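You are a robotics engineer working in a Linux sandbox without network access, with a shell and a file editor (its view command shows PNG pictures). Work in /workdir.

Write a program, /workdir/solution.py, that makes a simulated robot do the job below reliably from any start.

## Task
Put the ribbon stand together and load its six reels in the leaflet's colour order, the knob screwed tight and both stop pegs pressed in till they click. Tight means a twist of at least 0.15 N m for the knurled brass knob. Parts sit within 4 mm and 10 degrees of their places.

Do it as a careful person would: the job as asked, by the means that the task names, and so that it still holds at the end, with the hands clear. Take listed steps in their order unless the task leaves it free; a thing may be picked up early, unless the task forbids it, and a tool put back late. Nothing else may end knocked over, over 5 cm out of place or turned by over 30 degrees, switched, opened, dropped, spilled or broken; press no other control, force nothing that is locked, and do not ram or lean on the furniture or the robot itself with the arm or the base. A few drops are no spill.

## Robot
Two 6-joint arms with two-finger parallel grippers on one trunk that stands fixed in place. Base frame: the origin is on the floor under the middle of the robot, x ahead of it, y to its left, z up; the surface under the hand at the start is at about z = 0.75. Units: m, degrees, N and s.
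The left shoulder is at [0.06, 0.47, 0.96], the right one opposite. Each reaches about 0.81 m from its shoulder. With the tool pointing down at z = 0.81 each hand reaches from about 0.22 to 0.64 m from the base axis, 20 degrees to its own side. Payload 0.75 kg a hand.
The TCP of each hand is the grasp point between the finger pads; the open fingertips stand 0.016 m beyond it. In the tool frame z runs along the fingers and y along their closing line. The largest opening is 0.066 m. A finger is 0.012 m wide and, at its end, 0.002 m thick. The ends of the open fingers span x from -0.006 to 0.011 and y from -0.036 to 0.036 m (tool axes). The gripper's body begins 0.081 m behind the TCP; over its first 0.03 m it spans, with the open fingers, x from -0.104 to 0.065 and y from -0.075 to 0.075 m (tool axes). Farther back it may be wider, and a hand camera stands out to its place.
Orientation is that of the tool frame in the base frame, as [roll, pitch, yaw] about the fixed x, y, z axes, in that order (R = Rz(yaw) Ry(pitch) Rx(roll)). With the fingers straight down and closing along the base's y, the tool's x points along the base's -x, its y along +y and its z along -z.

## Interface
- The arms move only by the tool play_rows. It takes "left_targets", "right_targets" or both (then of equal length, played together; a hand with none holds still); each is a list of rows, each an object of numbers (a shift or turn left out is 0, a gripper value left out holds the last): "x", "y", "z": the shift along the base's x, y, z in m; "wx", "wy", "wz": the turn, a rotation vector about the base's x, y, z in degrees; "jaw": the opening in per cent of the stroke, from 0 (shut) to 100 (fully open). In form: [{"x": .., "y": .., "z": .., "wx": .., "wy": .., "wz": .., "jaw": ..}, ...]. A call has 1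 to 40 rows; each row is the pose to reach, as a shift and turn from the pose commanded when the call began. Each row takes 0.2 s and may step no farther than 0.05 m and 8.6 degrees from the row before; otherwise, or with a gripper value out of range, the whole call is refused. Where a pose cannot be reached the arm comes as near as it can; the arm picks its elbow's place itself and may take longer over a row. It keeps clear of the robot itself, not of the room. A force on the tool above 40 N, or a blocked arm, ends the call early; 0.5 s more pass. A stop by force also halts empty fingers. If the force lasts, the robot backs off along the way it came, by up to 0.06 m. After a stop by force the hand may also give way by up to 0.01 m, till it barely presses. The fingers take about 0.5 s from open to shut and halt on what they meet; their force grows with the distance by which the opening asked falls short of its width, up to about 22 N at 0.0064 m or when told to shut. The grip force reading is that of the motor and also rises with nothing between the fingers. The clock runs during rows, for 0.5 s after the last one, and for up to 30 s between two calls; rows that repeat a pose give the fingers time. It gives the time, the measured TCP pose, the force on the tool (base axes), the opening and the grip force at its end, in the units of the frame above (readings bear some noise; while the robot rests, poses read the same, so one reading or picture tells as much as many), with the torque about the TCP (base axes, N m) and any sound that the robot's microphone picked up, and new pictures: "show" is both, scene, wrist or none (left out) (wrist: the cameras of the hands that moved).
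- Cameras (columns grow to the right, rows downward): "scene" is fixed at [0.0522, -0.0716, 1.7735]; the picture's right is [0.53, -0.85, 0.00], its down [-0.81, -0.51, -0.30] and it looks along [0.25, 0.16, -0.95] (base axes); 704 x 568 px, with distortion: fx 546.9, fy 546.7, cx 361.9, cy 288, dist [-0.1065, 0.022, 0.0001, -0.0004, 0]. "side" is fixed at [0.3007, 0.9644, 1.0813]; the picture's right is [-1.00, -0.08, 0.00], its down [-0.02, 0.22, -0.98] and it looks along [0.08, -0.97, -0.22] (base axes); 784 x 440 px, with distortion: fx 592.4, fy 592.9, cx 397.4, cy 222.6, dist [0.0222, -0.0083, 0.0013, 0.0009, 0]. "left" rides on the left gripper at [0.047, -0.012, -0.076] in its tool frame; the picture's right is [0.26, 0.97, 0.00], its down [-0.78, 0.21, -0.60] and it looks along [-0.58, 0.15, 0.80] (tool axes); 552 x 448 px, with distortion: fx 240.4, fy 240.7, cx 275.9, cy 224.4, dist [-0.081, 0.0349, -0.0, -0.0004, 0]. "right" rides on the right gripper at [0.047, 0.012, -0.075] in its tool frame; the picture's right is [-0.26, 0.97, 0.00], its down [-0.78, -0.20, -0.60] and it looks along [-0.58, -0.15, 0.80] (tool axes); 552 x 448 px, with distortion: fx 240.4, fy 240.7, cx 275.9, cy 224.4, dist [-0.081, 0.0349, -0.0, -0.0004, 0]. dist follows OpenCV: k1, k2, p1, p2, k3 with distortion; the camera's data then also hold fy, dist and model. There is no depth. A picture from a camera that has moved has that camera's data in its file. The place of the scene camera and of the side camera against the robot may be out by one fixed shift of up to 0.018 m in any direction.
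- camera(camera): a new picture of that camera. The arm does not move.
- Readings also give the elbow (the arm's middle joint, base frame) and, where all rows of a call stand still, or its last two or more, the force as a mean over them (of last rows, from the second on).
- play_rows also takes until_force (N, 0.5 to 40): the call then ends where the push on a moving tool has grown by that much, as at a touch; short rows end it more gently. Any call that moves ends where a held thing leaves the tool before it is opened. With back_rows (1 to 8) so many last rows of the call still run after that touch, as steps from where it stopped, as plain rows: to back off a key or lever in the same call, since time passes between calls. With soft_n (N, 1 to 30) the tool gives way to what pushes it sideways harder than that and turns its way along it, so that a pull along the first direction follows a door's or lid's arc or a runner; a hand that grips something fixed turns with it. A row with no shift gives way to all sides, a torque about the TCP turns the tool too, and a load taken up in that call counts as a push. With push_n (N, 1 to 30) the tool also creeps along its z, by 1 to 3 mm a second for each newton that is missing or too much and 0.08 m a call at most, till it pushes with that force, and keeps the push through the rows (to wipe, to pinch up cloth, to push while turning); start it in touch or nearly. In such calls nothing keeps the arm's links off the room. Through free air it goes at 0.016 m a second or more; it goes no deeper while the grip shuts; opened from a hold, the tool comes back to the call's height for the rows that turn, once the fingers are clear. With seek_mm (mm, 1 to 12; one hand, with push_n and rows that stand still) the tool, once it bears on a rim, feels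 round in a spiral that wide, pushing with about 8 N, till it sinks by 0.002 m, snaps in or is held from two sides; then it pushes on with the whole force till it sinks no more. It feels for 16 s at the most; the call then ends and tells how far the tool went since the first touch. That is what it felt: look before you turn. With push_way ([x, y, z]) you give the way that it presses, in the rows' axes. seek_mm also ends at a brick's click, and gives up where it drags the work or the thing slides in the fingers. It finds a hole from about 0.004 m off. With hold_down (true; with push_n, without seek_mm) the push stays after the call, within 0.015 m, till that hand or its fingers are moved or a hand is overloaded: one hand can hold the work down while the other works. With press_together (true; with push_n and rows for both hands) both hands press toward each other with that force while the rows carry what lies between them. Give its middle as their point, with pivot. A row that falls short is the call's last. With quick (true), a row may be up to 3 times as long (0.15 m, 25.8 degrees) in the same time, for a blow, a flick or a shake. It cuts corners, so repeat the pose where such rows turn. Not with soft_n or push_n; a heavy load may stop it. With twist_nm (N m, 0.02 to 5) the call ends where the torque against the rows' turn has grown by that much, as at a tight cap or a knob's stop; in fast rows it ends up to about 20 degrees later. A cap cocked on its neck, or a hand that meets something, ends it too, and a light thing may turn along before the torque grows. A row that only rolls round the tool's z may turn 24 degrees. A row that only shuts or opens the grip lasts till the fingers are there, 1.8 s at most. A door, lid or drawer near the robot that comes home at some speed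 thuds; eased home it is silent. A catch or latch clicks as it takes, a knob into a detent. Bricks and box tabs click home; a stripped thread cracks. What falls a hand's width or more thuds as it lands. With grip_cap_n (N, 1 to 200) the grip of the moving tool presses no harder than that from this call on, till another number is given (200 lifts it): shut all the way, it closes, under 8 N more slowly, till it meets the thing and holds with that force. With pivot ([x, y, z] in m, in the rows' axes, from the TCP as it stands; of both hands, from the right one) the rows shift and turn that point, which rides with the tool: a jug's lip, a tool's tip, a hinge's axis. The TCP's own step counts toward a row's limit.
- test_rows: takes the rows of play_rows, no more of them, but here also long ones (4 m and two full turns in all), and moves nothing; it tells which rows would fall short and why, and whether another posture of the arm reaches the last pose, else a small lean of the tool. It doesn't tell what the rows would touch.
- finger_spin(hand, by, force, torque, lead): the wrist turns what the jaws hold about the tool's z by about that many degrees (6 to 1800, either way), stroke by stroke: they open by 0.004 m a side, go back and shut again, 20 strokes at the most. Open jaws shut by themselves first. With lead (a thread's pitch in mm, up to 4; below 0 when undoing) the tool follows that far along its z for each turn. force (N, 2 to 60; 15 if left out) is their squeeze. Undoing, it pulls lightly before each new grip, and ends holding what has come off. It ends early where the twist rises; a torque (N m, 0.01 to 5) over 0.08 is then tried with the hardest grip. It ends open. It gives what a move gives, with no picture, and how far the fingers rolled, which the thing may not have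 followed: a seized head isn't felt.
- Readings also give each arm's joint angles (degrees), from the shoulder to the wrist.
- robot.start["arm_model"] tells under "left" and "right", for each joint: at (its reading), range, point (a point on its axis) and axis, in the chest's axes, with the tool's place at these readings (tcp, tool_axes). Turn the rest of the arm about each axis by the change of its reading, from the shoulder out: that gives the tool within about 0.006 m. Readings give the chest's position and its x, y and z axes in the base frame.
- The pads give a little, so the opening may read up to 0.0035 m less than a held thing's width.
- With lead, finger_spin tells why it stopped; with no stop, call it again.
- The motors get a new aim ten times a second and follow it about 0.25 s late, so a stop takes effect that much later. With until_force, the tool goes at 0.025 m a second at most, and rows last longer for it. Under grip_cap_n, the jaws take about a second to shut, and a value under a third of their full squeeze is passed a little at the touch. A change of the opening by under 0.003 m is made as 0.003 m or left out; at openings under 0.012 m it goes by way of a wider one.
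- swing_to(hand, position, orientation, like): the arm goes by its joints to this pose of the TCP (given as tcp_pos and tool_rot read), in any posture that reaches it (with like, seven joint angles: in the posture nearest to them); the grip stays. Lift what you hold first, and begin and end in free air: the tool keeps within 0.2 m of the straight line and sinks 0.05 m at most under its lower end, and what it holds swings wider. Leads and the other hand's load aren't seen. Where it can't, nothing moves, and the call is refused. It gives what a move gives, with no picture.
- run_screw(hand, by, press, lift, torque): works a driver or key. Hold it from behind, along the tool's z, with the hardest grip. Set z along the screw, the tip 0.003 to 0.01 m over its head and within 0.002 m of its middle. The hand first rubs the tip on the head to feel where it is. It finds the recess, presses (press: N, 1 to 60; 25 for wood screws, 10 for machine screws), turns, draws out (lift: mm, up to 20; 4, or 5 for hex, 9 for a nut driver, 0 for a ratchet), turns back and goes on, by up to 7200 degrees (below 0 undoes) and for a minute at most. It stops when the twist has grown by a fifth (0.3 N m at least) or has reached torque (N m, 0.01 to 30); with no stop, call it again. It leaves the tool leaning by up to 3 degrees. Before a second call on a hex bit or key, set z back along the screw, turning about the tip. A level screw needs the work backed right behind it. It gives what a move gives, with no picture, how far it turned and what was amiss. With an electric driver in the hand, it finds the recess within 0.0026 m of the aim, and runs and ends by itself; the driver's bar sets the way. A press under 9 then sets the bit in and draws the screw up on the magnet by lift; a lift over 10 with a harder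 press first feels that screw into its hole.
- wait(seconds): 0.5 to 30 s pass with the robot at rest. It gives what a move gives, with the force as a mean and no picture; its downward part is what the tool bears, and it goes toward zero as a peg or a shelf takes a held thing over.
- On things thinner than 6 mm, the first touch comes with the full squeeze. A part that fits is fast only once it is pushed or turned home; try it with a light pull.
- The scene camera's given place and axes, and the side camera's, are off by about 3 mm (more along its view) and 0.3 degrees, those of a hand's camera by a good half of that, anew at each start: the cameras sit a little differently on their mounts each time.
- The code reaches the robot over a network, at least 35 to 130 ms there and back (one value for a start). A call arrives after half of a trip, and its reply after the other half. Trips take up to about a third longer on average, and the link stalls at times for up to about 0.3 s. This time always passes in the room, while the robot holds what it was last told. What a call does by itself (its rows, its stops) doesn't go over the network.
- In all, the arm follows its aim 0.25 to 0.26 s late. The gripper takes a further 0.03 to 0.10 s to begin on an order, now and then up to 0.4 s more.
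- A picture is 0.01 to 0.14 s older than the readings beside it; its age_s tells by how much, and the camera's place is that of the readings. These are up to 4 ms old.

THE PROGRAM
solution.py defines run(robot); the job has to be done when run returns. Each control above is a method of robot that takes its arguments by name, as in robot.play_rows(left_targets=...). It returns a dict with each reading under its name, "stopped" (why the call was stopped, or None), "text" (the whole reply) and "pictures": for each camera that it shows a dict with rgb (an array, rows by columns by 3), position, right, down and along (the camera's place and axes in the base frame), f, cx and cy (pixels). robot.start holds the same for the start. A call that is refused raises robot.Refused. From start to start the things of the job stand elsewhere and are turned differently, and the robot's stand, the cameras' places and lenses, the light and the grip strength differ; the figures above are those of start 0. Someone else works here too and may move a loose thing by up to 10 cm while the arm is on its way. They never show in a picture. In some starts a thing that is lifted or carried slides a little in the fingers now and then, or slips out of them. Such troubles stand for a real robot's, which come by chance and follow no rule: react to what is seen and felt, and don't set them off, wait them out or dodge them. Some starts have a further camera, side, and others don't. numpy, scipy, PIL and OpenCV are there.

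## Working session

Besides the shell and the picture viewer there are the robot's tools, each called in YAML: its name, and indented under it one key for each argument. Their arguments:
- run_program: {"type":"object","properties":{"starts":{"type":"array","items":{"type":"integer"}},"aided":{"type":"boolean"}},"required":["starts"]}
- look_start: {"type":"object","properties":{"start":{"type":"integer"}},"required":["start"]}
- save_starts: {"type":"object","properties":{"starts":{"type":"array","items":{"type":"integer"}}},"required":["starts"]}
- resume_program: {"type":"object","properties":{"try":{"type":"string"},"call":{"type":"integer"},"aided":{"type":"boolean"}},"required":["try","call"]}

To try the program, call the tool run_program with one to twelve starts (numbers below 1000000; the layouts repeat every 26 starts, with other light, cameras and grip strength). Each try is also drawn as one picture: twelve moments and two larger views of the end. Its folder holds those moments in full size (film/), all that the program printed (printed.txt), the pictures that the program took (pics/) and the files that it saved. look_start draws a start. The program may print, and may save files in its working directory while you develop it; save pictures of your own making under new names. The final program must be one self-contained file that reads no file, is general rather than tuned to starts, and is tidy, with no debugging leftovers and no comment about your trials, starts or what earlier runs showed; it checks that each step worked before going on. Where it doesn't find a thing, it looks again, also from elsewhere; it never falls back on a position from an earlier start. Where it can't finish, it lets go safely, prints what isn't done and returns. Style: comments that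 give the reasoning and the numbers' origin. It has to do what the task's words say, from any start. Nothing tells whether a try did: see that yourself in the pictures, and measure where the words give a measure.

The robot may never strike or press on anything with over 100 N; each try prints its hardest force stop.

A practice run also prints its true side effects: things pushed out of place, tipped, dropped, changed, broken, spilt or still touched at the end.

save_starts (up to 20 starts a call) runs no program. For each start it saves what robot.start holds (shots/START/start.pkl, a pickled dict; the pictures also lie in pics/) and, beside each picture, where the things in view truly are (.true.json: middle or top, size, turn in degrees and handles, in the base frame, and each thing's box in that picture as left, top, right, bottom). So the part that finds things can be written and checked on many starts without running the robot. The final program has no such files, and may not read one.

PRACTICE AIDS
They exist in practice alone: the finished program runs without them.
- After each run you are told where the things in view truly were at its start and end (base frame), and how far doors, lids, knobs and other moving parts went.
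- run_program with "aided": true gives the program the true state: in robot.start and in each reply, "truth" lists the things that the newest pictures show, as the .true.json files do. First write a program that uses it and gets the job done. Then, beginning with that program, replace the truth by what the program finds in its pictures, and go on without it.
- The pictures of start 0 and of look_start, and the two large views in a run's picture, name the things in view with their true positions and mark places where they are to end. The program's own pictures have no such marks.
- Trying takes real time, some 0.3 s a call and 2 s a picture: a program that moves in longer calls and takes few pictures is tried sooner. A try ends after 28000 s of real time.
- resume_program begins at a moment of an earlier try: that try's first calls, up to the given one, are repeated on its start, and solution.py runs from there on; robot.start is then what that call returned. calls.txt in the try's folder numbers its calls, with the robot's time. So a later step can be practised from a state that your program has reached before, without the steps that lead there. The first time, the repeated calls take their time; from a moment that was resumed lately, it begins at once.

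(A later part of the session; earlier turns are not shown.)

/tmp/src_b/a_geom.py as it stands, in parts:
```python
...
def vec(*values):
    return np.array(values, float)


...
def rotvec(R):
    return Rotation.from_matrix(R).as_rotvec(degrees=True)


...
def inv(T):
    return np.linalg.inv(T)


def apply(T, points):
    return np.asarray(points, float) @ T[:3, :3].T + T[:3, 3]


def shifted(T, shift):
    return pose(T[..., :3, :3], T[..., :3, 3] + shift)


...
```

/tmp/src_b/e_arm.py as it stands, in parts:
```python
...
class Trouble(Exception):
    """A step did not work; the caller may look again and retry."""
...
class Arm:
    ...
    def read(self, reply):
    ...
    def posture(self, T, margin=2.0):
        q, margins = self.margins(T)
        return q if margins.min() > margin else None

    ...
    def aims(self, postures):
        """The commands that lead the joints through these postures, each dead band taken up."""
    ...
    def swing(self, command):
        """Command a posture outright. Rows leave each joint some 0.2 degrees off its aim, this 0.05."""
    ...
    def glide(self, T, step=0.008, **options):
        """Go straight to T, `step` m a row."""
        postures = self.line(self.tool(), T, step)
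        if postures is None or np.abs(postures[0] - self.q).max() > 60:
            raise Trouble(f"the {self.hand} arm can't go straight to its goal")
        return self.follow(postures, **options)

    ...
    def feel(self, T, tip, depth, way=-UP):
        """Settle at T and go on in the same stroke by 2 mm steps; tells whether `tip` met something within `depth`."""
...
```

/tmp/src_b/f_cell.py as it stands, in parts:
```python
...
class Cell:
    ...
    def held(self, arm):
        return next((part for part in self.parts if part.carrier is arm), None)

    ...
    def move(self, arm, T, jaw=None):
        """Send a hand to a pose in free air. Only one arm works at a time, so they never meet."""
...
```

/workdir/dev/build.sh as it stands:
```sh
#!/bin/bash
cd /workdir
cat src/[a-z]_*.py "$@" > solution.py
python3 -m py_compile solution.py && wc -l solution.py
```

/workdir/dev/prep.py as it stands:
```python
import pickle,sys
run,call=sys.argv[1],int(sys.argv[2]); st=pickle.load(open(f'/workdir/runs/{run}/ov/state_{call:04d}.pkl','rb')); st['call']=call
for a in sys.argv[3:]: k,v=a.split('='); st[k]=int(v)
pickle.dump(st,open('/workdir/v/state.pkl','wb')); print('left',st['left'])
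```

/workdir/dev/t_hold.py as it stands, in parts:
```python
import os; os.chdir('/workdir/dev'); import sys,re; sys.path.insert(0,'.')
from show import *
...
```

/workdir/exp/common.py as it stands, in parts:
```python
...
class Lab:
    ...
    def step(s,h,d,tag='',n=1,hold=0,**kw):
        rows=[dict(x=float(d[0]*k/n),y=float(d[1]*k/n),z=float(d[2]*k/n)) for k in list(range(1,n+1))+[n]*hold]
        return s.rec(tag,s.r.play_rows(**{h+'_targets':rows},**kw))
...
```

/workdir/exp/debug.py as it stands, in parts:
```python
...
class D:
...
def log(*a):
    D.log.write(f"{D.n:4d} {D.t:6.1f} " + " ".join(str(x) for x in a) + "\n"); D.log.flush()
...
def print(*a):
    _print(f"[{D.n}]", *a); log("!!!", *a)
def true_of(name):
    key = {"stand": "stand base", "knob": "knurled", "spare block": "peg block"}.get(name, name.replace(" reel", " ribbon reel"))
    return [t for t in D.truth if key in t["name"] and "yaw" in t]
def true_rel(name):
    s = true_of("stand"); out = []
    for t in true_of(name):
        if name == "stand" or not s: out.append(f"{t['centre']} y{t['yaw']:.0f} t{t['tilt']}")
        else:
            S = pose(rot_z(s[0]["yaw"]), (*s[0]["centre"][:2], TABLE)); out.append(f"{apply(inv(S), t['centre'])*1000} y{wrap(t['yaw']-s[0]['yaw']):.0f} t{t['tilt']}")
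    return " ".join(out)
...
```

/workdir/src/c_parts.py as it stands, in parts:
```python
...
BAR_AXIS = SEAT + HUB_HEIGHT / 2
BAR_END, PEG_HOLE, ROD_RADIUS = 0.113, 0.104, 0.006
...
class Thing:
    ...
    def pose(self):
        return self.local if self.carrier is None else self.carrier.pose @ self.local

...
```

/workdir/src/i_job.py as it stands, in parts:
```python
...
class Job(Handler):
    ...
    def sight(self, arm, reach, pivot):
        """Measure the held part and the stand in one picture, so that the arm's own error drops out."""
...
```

View /workdir/v/a.png

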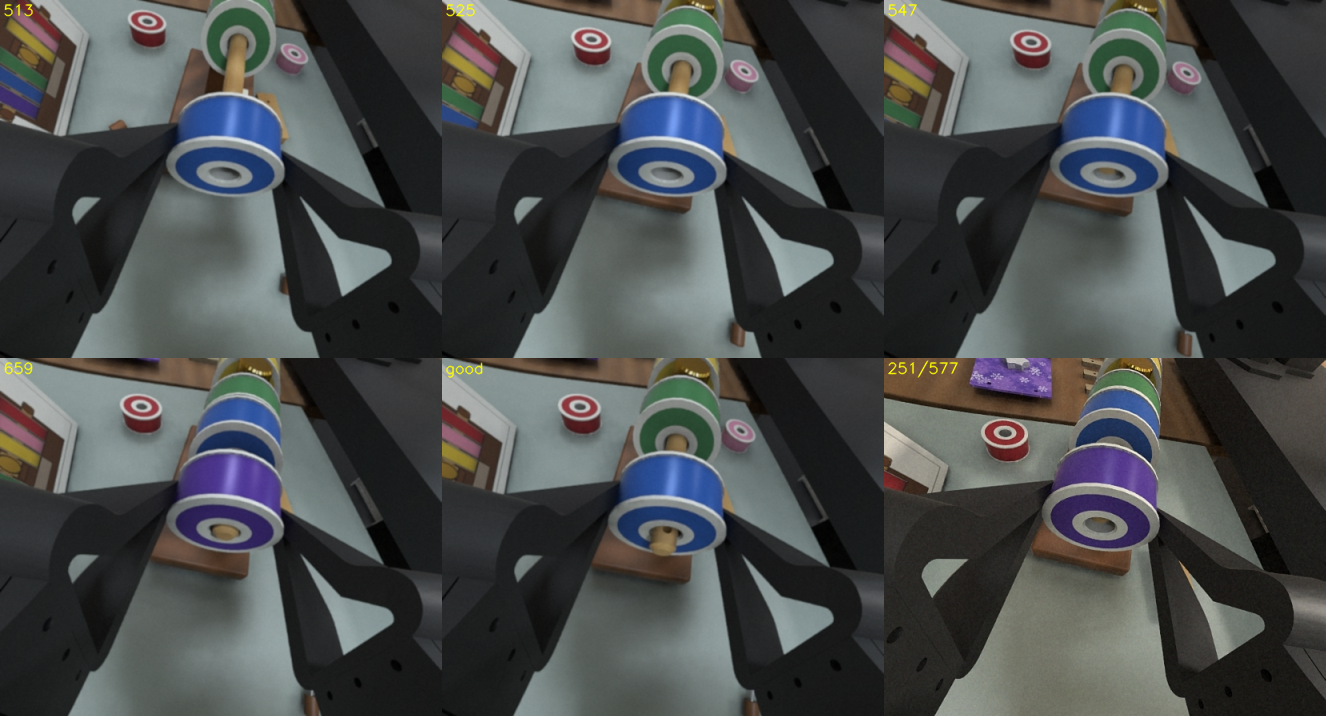

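```bash
cd /workdir; cat > dev/thread.py <<'E'
import sys,re,glob,numpy as np
num=lambda s:[float(x) for x in re.findall(r'-?\d+\.?\d*',s)]
rows=[]
for pat in sys.argv[1:]:
  for f in sorted(glob.glob(f'/workdir/runs/{pat}_start*/log.txt')):
    L=open(f).read().split('\n'); step='';hand='';q=None
    for i,l in enumerate(L):
        if '=== STEP' in l: step=l.split('STEP ')[1].split(' cpu')[0]
        if ' travel ' in l: hand=l.split()[3]; q=num(l.split(' q ')[1])
        if 'felt False' in l and step.endswith('reel'):
            nxt=L[i+1:i+6]; w=[x for x in nxt if 'watch stand' in x]; s=[x for x in nxt if ' sight ' in x]
            if not w: continue
            share=float(w[0].split('share ')[1].split()[0]); off=num(w[0].split('off')[1])
            tr=num(s[0].split('TRUE')[1]) if s and 'TRUE [' in s[0] else [np.nan]*5
            tip=num(l.split('False')[1])
            rows.append((f.split('/')[-2],l.split()[0],hand[0],q,share,off,tr,tip))
print(len(rows))
for r in rows:
    if r[4]<0.5 or abs(r[5][1])>3.5 or abs(r[6][0])>95: print(r[0],r[1],r[2],np.round(r[3]).astype(int),r[4],r[5][:3],r[6],r[7][:3])
for h in 'lr':
    for lo,hi in((0,35),(35,42),(42,47),(47,90)):
        R=[r for r in rows if r[2]==h and lo<=r[3][1]<hi]
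        if R: print(h,lo,hi,len(R),'bad',sum(r[4]<0.5 or abs(r[6][0])>95 for r in R),'x',np.nanmean([abs(r[6][0]) for r in R]).round(1),'z',np.nanmean([r[6][2] for r in R]).round(2),'dy',np.mean([abs(r[5][1]) for r in R]).round(1))
E
python3 dev/thread.py 052 053 055 057 058 067 069
```

```text
262
069_start249 523 l [26 46 77 70 67 63] 0.2 [2.7, -0.8, 0.9] [nan, nan, nan, nan, nan] [-119.3, -0.5, -5.9]
069_start249 545 l [26 48 73 69 67 65] 0.34 [2.9, -2.2, 1.2] [nan, nan, nan, nan, nan] [-119.2, 0.6, -5.9]
069_start249 657 l [27 51 66 67 70 67] 0.77 [0.8, -3.8, -0.1] [-97.4, 0.3, 122.0, -108.0, 92.0] [-119.8, -0.3, -5.6]
069_start251 575 l [26 48 72 71 70 68] 0.32 [2.9, -0.6, 1.4] [nan, nan, nan, nan, nan] [-119.7, 0.3, -5.4]
l 0 35 85 bad 0 x 89.1 z 122.85 dy 1.1
l 35 42 25 bad 0 x 89.3 z 122.84 dy 1.1
l 42 47 11 bad 1 x 89.8 z 122.8 dy 1.0
l 47 90 18 bad 3 x 90.3 z 122.69 dy 1.3
r 0 35 62 bad 0 x 89.6 z 122.05 dy 0.9
r 35 42 50 bad 0 x 89.1 z 122.44 dy 0.7
r 42 47 11 bad 0 x 89.1 z 122.64 dy 1.0
```

```bash
cd /workdir; grep "=== STEP" runs/069_start249/log.txt | cut -c1-50 | tr '\n' ';'; cat > exp/thr.py <<'E'


def thread_test(self, arm, turn, end):
    cell, reel, tip = self.cell, self.cell.held(arm), vec(end * BAR_END, 0, BAR_AXIS)
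    def tool(x, aside=np.zeros(3), dz=0.0): return cell.bar.pose @ pose(turn, (end * x, 0, 0.0007 + dz) + turn @ aside) @ inv(reel.local)
    def truth():
        D.truth = cell.robot.camera(camera=arm.hand)["truth"]; D.n += 1
        s = true_of("stand")[0]; return np.array(s["centre"]) * 1000, s["yaw"], s["tilt"]
    def relhand(): 
        r = inv(tool(0.0)) @ arm.pose; Rb = cell.bar.pose[:3, :3].T
        return f"{Rb @ (apply(arm.pose, reel.local[:3,3]) - apply(tool(0.0), reel.local[:3,3])) * 1000} rot {Rb @ rotvec(arm.pose[:3,:3] @ tool(0.0)[:3,:3].T)}"
    cell.move(arm, tool(0.16)); arm.way_out = arm.pose
    for variant in VARIANTS:
        arm.glide(tool(0.15)); self.sight(arm, 0.03, tip)
        arm.glide(tool(0.134)); self.sight(arm, 0.01, tip)
        if arm.feel(tool(0.130), reel.local[:3, 3], 0.010, -end * cell.bar.pose[:3, 0]): log("X felt"); continue
        before, r0 = truth(), relhand()
        if variant == "A": arm.glide(tool(0.090), 0.003)
        if variant == "B": arm.glide(tool(0.119), 0.003); arm.glide(tool(0.090), 0.003)
        if variant == "C": arm.glide(tool(0.090, dz=-0.002), 0.003)
        if variant == "U": arm.glide(tool(0.090, dz=0.002), 0.003)
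        if variant == "D":
            for x in np.arange(0.115, 0.089, -0.005): arm.swing(arm.aims([arm.posture(tool(x))])[0])
        after = truth()
        log("X", variant, "from", r0, "to", relhand(), "| stand", after[0] - before[0], after[1] - before[1], after[2], "| reel", true_rel(reel.name))
        arm.glide(shifted(arm.pose, 0.045 * end * cell.bar.pose[:3, 0]), 0.003)
        back = truth(); log("X     back", back[0] - after[0])
    raise SystemError
VARIANTS = "ACBDU" * 4
Job.thread_reel = thread_test
E
dev/build.sh exp/debug.py exp/thr.py
```

```text
  28   66.8 === STEP cross bar cpu 61; 134  258.8 === STEP knob cpu 98; 329  538.9 === STEP green reel cpu 103; 421  683.7 === STEP yellow reel cpu 116; 490  783.6 === STEP blue reel cpu 120; 527  833.0 === STEP blue reel cpu 121; 549  867.0 === STEP blue reel cpu 124; 578  908.6 === STEP pink reel cpu 126; 621  970.8 === STEP purple reel cpu 128; 661 1021.9 === STEP purple reel cpu 129; 689 1061.5 === STEP red reel cpu 131; 740 1129.0 === STEP first stop peg cpu 134; 788 1189.7 === STEP second stop peg cpu 139; 791 1195.4 === STEP second stop peg cpu 141; 869 1303.7 === STEP checking the reels' places cp;2952 solution.py
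```

```bash
cd /workdir; python3 dev/prep.py 069_start249 490 count=1 tries=1
```

```text
left 7
```

resume_program:
  try: "069_start249"
  call: 490
  aided: true

```text
start 249: the program ran to its end; ended at 1202 s after 454 calls; force stops 0; side effects: reel blue is still touched; picture: runs/070_start249/film.png
truly, at the start (base frame, m): ribbon stand base middle [0.448, -0.02, 0.82], turned -98.0 degrees; cross bar middle [0.277, -0.025, 0.758], turned -102.0 degrees; purple ribbon reel middle [0.482, 0.296, 0.762], turned -141.0 degrees; blue ribbon reel middle [0.321, 0.267, 0.762], turned -92.0 degrees; green ribbon reel middle [0.352, -0.223, 0.762], turned -11.0 degrees; yellow ribbon reel middle [0.448, 0.204, 0.762], turned -129.0 degrees; pink ribbon reel middle [0.27, -0.213, 0.762], turned 167.0 degrees; red ribbon reel middle [0.517, -0.236, 0.762], turned -119.0 degrees; knurled brass knob middle [0.452, 0.121, 0.758], turned -161.0 degrees; stop peg middle [0.38, 0.132, 0.756], turned 66.0 degrees; stop peg middle [0.476, -0.159, 0.756], turned 162.0 degrees; peg block middle [0.35, -0.075, 0.758], turned -90.0 degrees; spacer strip middle [0.37, -0.45, 0.754], turned -88.0 degrees; teal t-shirt middle [0.412, 0.452, 0.772], its own corners (two of the hem, then the upper outer ends) [[0.361, 0.445, 0.755], [0.38, 0.453, 0.752], [0.45, 0.395, 0.751], [0.328, 0.53, 0.751]], the middle of its top edge [0.46, 0.496, 0.752], 23% lying open; spacer strip middle [0.37, -0.503, 0.754], turned -91.0 degrees; purple album page middle [0.545, -0.44, 0.77], turned -89.0 degrees
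truly, at the end (base frame, m): ribbon stand base middle [0.438, -0.101, 0.82], turned -110.0 degrees; cross bar middle [0.438, -0.1, 0.873], turned -110.0 degrees; purple ribbon reel middle [0.482, 0.296, 0.762], turned -141.0 degrees; blue ribbon reel middle [0.484, 0.029, 0.872], turned -21.0 degrees; green ribbon reel middle [0.448, -0.072, 0.872], turned 160.0 degrees; yellow ribbon reel middle [0.429, -0.124, 0.871], turned -20.0 degrees; pink ribbon reel middle [0.27, -0.213, 0.762], turned 167.0 degrees; red ribbon reel middle [0.517, -0.236, 0.762], turned -119.0 degrees; knurled brass knob middle [0.438, -0.101, 0.889], turned 126.0 degrees; stop peg middle [0.38, 0.132, 0.756], turned 66.0 degrees; stop peg middle [0.552, -0.049, 0.757], turned -50.0 degrees; ribbon stand leaflet middle [0.697, -0.007, 0.883], turned -91.0 degrees; peg block middle [0.35, -0.075, 0.758], turned -90.0 degrees; spacer strip middle [0.37, -0.556, 0.754], turned -89.0 degrees; spacer strip middle [0.37, -0.609, 0.754], turned -92.0 degrees; spacer strip middle [0.37, -0.503, 0.754], turned -91.0 degrees
, partial(job.do, steps), st.get("tries", 7)); steps.pop(0)
              ~~~~~~~~~~~^^^^^^^^^^^^^^^^^^^^^^^^^^^^^^^^^^^^^^^^^^^^^^^^^^^^^^^^^^^
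  File "solution.py", line 2719, in attempt
    return work()
  File "solution.py", line 2829, in new
    n = D.n; r = old(self, *a, **k)
                 ~~~^^^^^^^^^^^^^^^
  File "solution.py", line 2747, in do
    steps[0].work()
    ~~~~~~~~~~~~~^^
  File "solution.py", line 2514, in load_reel
    self.thread_reel(arm, turn, end)
    ~~~~~~~~~~~~~~~~^^^^^^^^^^^^^^^^
  File "solution.py", line 2950, in thread_test
    raise SystemError
SystemError

calls 943 t 1202 cpu 12
```

```bash
cd /workdir; grep " X " runs/070_start249/log.txt | sed -E 's/^ *([0-9]+) +[0-9.]+ X /\1 /; s/ +/ /g; s/\[ /[/g; s/ \]/]/g' | paste - - | cut -c1-210; tail -3 runs/070_start249/log.txt | cut -c1-200
```

```text
532 A from [-119.3 0.3 -0.5] rot [-1.8 1.1 -2.3] to [-91.3 -0.5 -0.1] rot [0.2 0.5 -0.3] | stand [0. 0. 0.] 0.0 0 | reel [-91. 1. 122.] y89 t89	534 back [0. 0. 0.]
549 C from [-119.8 0.1 -0.5] rot [-1.7 0.9 -2.2] to [-93.2 1.3 -0.8] rot [-0.2 -0.5 0.3] | stand [0. 0. 0.] 0.0 0 | reel [-93.4 2.5 122.] y90 t90	551 back [0. 0. 0.]
575 B from [-119.7 0.1 -0.4] rot [-1.4 0.9 -2.3] to [-91.1 -0.2 -0.5] rot [0. 0.4 -0.1] | stand [0. 0. 0.] 0.0 0 | reel [-91. 1. 122.] y89 t90	577 back [0. 0. 0.]
603 D from [-118.2 -0.1 -0.4] rot [-1.6 1.1 -2.] to [-90.5 0.6 -0.9] rot [-0.2 0.1 0.1] | stand [0. 0. 0.] 0.0 0 | reel [-91.2 2. 122.] y89 t90	605 back [0. 0. 0.]
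622 U from [-118.6 0.3 -0.5] rot [-1.8 0.6 -2.2] to [-90.9 -0.9 -0.2] rot [0.1 0.2 -0.1] | stand [0. 0. 0.] 0.0 0 | reel [-91. 1. 122.] y89 t90	624 back [0. 0. 0.]
638 A from [-119.8 -0.2 -0.2] rot [-1.5 0.8 -1.8] to [-90.2 1.5 -0.1] rot [0.4 0.2 -0.1] | stand [0. 0. 0.] 0.0 0 | reel [-90.2 2.2 123.] y89 t90	640 back [0. 0. 0.]
663 C from [-118.8 -0.3 -0.3] rot [-1.7 0.8 -2.] to [-91.8 0.2 -0.8] rot [-0.1 -0. -0.] | stand [0. 0. 0.] 0.0 0 | reel [-92.2 1.8 122.] y89 t90	665 back [0. 0. 0.]
687 B from [-119.4 0.1 -0.7] rot [-1.5 0.7 -2.1] to [-89.8 1.1 -0.8] rot [0.2 0.1 0.1] | stand [0. 0. 0.] -1.0 0 | reel [-90.2 0.7 122.] y90 t90	689 back [0. 0. 0.]
717 D from [-118.9 -0.2 -0.5] rot [-1.7 1. -2.] to [-89.4 0.5 -0.9] rot [-0.2 -0. -0.1] | stand [0. 0. 0.] 0.0 0 | reel [-89.3 0.9 122.] y90 t90	719 back [0. 0. 0.]
736 U from [-119.1 -0.2 -0.] rot [-1.7 0.7 -2.3] to [-91.6 -0.6 -0.3] rot [-0.1 0.4 0.1] | stand [0. 0. 0.] 0.0 0 | reel [-91.9 -0.8 122.] y90 t90	738 back [0. 0. 0.]
753 A from [-118.9 -0.3 -0.4] rot [-1.8 0.6 -2.1] to [-93.1 0.5 -0.7] rot [-0.4 -0.3 0.1] | stand [0. 0. 0.] 0.0 0 | reel [-93.4 0.9 122.] y91 t90	755 back [0. 0. 0.]
772 C from [-118.7 0.1 -0.4] rot [-2. 0.8 -2.3] to [-98.4 8.3 -0.8] rot [0. -0.3 1.4] | stand [3. -10. 0.] -2.0 0 | reel [-107.6 -0.5 122.] y94 t91	774 back [0. 0. 0.]
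790 felt	819 D from [-117.8 0.7 -0.3] rot [-2.1 1.4 -2.5] to [-90.6 0.9 -0.3] rot [-0.1 0.1 0.1] | stand [0. 0. 0.] 0.0 0 | reel [-92. 0.1 122.] y90 t90
821 back [0. 0. 0.]	836 U from [-119.2 0.5 -0.5] rot [-1.9 1. -1.9] to [-92. 0.9 1.4] rot [0.2 0.6 0.1] | stand [0. 0. 0.] 0.0 0 | reel [-93. -0.2 124.] y89 t89
838 back [0. 0. 0.]	857 A from [-119.4 0.6 -0.4] rot [-1.8 0.9 -1.7] to [-94.7 2.7 0.6] rot [0.2 0.4 0.2] | stand [2. -2. 0.] -1.0 0 | reel [-97.4 -1.2 123.] y91 t89
859 back [-1. 1. 0.]	874 C from [-119.2 0.5 -0.4] rot [-1.6 1.4 -1.9] to [-103. 8.7 -1.1] rot [-0.2 -0.9 1.9] | stand [2. -10. 0.] -2.0 0 | reel [-112.9 0.4 121.] y95 t92
876 back [0. 0. 0.]	897 B from [-117.5 0.7 -0.2] rot [-1.3 1.9 -2.6] to [-89.4 1.6 0.1] rot [-0. 0.2 0.2] | stand [0. 0. 1.] 0.0 0 | reel [-92.1 1.6 123.] y89 t90
899 back [0. 0. -1.]	919 felt
941 U from [-117.6 -0. -0.2] rot [-1.1 2. -2.6] to [-90.4 -0.9 1.2] rot [-0.1 0.4 -0.2] | stand [0. 0. 0.] 0.0 0 | reel [-92.4 -0.6 124.] y89 t89	943 back [0. 0. 0.]
SystemError

 943 1202.0 END [np.float64(-387.2), np.float64(-137.0), np.float64(-29.7), np.float64(25.6), np.float64(163.6), np.float64(100.8)] [array([-198.2, -133.9, -117. ]), array([ -86.9,   89.7, -116. ])] [
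```

```bash
cd /workdir; python3 - <<'E'
import sys; sys.path.insert(0,'/workdir/dev'); from sub import sub
sub('exp/thr.py','VARIANTS = "ACBDU" * 4','VARIANTS = "CCC" + "ABDE" * 11')
sub('exp/thr.py','''        after = truth()
''','''        if variant == "E":
            for x in np.linspace(0.12, 0.09, 6): arm.swing(arm.aims([arm.posture(tool(x))])[0])
        after = truth()
''')
sub('exp/thr.py','    raise SystemError','    raise Trouble("over")')
E
dev/build.sh exp/debug.py exp/thr.py
```

```text
2954 solution.py
```

resume_program:
  try: "069_start249"
  call: 490
  aided: true

```text
start 249: the program ran to its end; ended at 1689 s after 1031 calls; force stops 0; side effects: reel blue is still touched; picture: runs/071_start249/film.png
truly, at the start (base frame, m): ribbon stand base middle [0.448, -0.02, 0.82], turned -98.0 degrees; cross bar middle [0.277, -0.025, 0.758], turned -102.0 degrees; purple ribbon reel middle [0.482, 0.296, 0.762], turned -141.0 degrees; blue ribbon reel middle [0.321, 0.267, 0.762], turned -92.0 degrees; green ribbon reel middle [0.352, -0.223, 0.762], turned -11.0 degrees; yellow ribbon reel middle [0.448, 0.204, 0.762], turned -129.0 degrees; pink ribbon reel middle [0.27, -0.213, 0.762], turned 167.0 degrees; red ribbon reel middle [0.517, -0.236, 0.762], turned -119.0 degrees; knurled brass knob middle [0.452, 0.121, 0.758], turned -161.0 degrees; stop peg middle [0.38, 0.132, 0.756], turned 66.0 degrees; stop peg middle [0.476, -0.159, 0.756], turned 162.0 degrees; peg block middle [0.35, -0.075, 0.758], turned -90.0 degrees; spacer strip middle [0.37, -0.45, 0.754], turned -88.0 degrees; teal t-shirt middle [0.412, 0.452, 0.772], its own corners (two of the hem, then the upper outer ends) [[0.361, 0.445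, 0.755], [0.38, 0.453, 0.752], [0.45, 0.395, 0.751], [0.328, 0.53, 0.751]], the middle of its top edge [0.46, 0.496, 0.752], 23% lying open; spacer strip middle [0.37, -0.503, 0.754], turned -91.0 degrees; purple album page middle [0.545, -0.44, 0.77], turned -89.0 degrees
truly, at the end (base frame, m): ribbon stand base middle [0.439, -0.111, 0.82], turned -111.0 degrees; cross bar middle [0.439, -0.111, 0.873], turned -111.0 degrees; purple ribbon reel middle [0.482, 0.296, 0.762], turned -141.0 degrees; blue ribbon reel middle [0.469, 0.073, 0.869], turned -14.0 degrees; green ribbon reel middle [0.449, -0.085, 0.872], turned 159.0 degrees; yellow ribbon reel middle [0.429, -0.135, 0.871], turned -21.0 degrees; pink ribbon reel middle [0.27, -0.213, 0.762], turned 167.0 degrees; red ribbon reel middle [0.517, -0.236, 0.762], turned -119.0 degrees; knurled brass knob middle [0.439, -0.111, 0.889], turned 125.0 degrees; stop peg middle [0.38, 0.132, 0.756], turned 66.0 degrees; stop peg middle [0.552, -0.049, 0.757], turned -50.0 degrees; peg block middle [0.35, -0.075, 0.758], turned -90.0 degrees; ribbon stand leaflet middle [0.697, -0.007, 0.883], turned -91.0 degrees; spacer strip middle [0.37, -0.556, 0.754], turned -89.0 degrees; spacer strip middle [0.37, -0.609, 0.754], turned -92.0 degrees; spacer strip middle [0.37, -0.503, 0.754], turned -91.0 degrees
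[1518] blue reel: over
Traceback (most recent call last):
  File "solution.py", line 2912, in run
    if steps: job.attempt(steps[0].name, partial(job.do, steps), st.get("tries", 7)); steps.pop(0)
              ~~~~~~~~~~~^^^^^^^^^^^^^^^^^^^^^^^^^^^^^^^^^^^^^^^^^^^^^^^^^^^^^^^^^^^
  File "solution.py", line 2723, in attempt
    raise Trouble(f"gave up at: {name}")
<run_path>.Trouble: gave up at: blue reel

calls 1520 t 1689 cpu 26
```

```bash
cd /workdir; cat > dev/thr_an.py <<'E'
import re,sys,collections
num=lambda s:[float(x) for x in re.findall(r'-?\d+\.?\d*',s)]
R=collections.defaultdict(list); n=0
for l in open(f'/workdir/runs/{sys.argv[1]}/log.txt'):
    if ' X felt' in l: R['felt'].append(str(n))
    if ' X ' in l and 'from' in l:
        n+=1; v=l.split(' X ')[1][0]; to=num(l.split(' to ')[1]); R[v].append(f"{abs(to[0]):.0f}/{to[1]:.0f}/{to[2]:.0f}" + (f"!{to[7]:.0f}" if abs(to[6])+abs(to[7])>1.5 else ""))
for v in R: print(v,' '.join(R[v]))
E
python3 dev/thr_an.py 071_start249; grep '!!!' runs/071_start249/log.txt
```

```text
C 100/8/-0!-10 98/7/-0!-8
felt 2 21 21 21 21 21 23 23 32 33
A 99/7/-1!-10 100/6/-1!-9 90/-1/-0 90/-0/-0 90/-1/0 90/0/-0 94/2/2!-1 90/-0/-0 92/1/-1 90/0/0
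B 90/1/-1 90/-1/-0 90/2/0 89/2/-0 89/1/1 90/2/0 89/1/0 89/1/-0 89/1/0
D 92/1/-1 90/-0/-1 90/2/1 90/1/1 90/0/-0 90/1/0 90/0/-0 91/0/-1 90/0/-0
E 90/-1/-1 92/1/-1 90/1/-0 90/1/-0 91/0/-0 90/1/-0 90/0/-0
1518 1685.5 !!! blue reel: over
```

```bash
cd /workdir; python3 - <<'E'
import sys; sys.path.insert(0,'/workdir/dev'); from sub import sub
sub('src/i_job.py','''        arm.glide(tool(0.090), 0.003)
''','''        # Feeling leaves the hand 2 degrees askew, which is all the bore's play; so it is squared before it goes on.
        for x in (0.119, 0.090):
            arm.glide(tool(x), 0.003)
''')
E
dev/build.sh; awk 'length>120' solution.py; python3 -m pyflakes solution.py 2>/dev/null | head; cp solution.py /tmp/final_c.py; diff /tmp/final_b.py solution.py | grep -c '^[<>]'
```

```text
2776 solution.py
94
```

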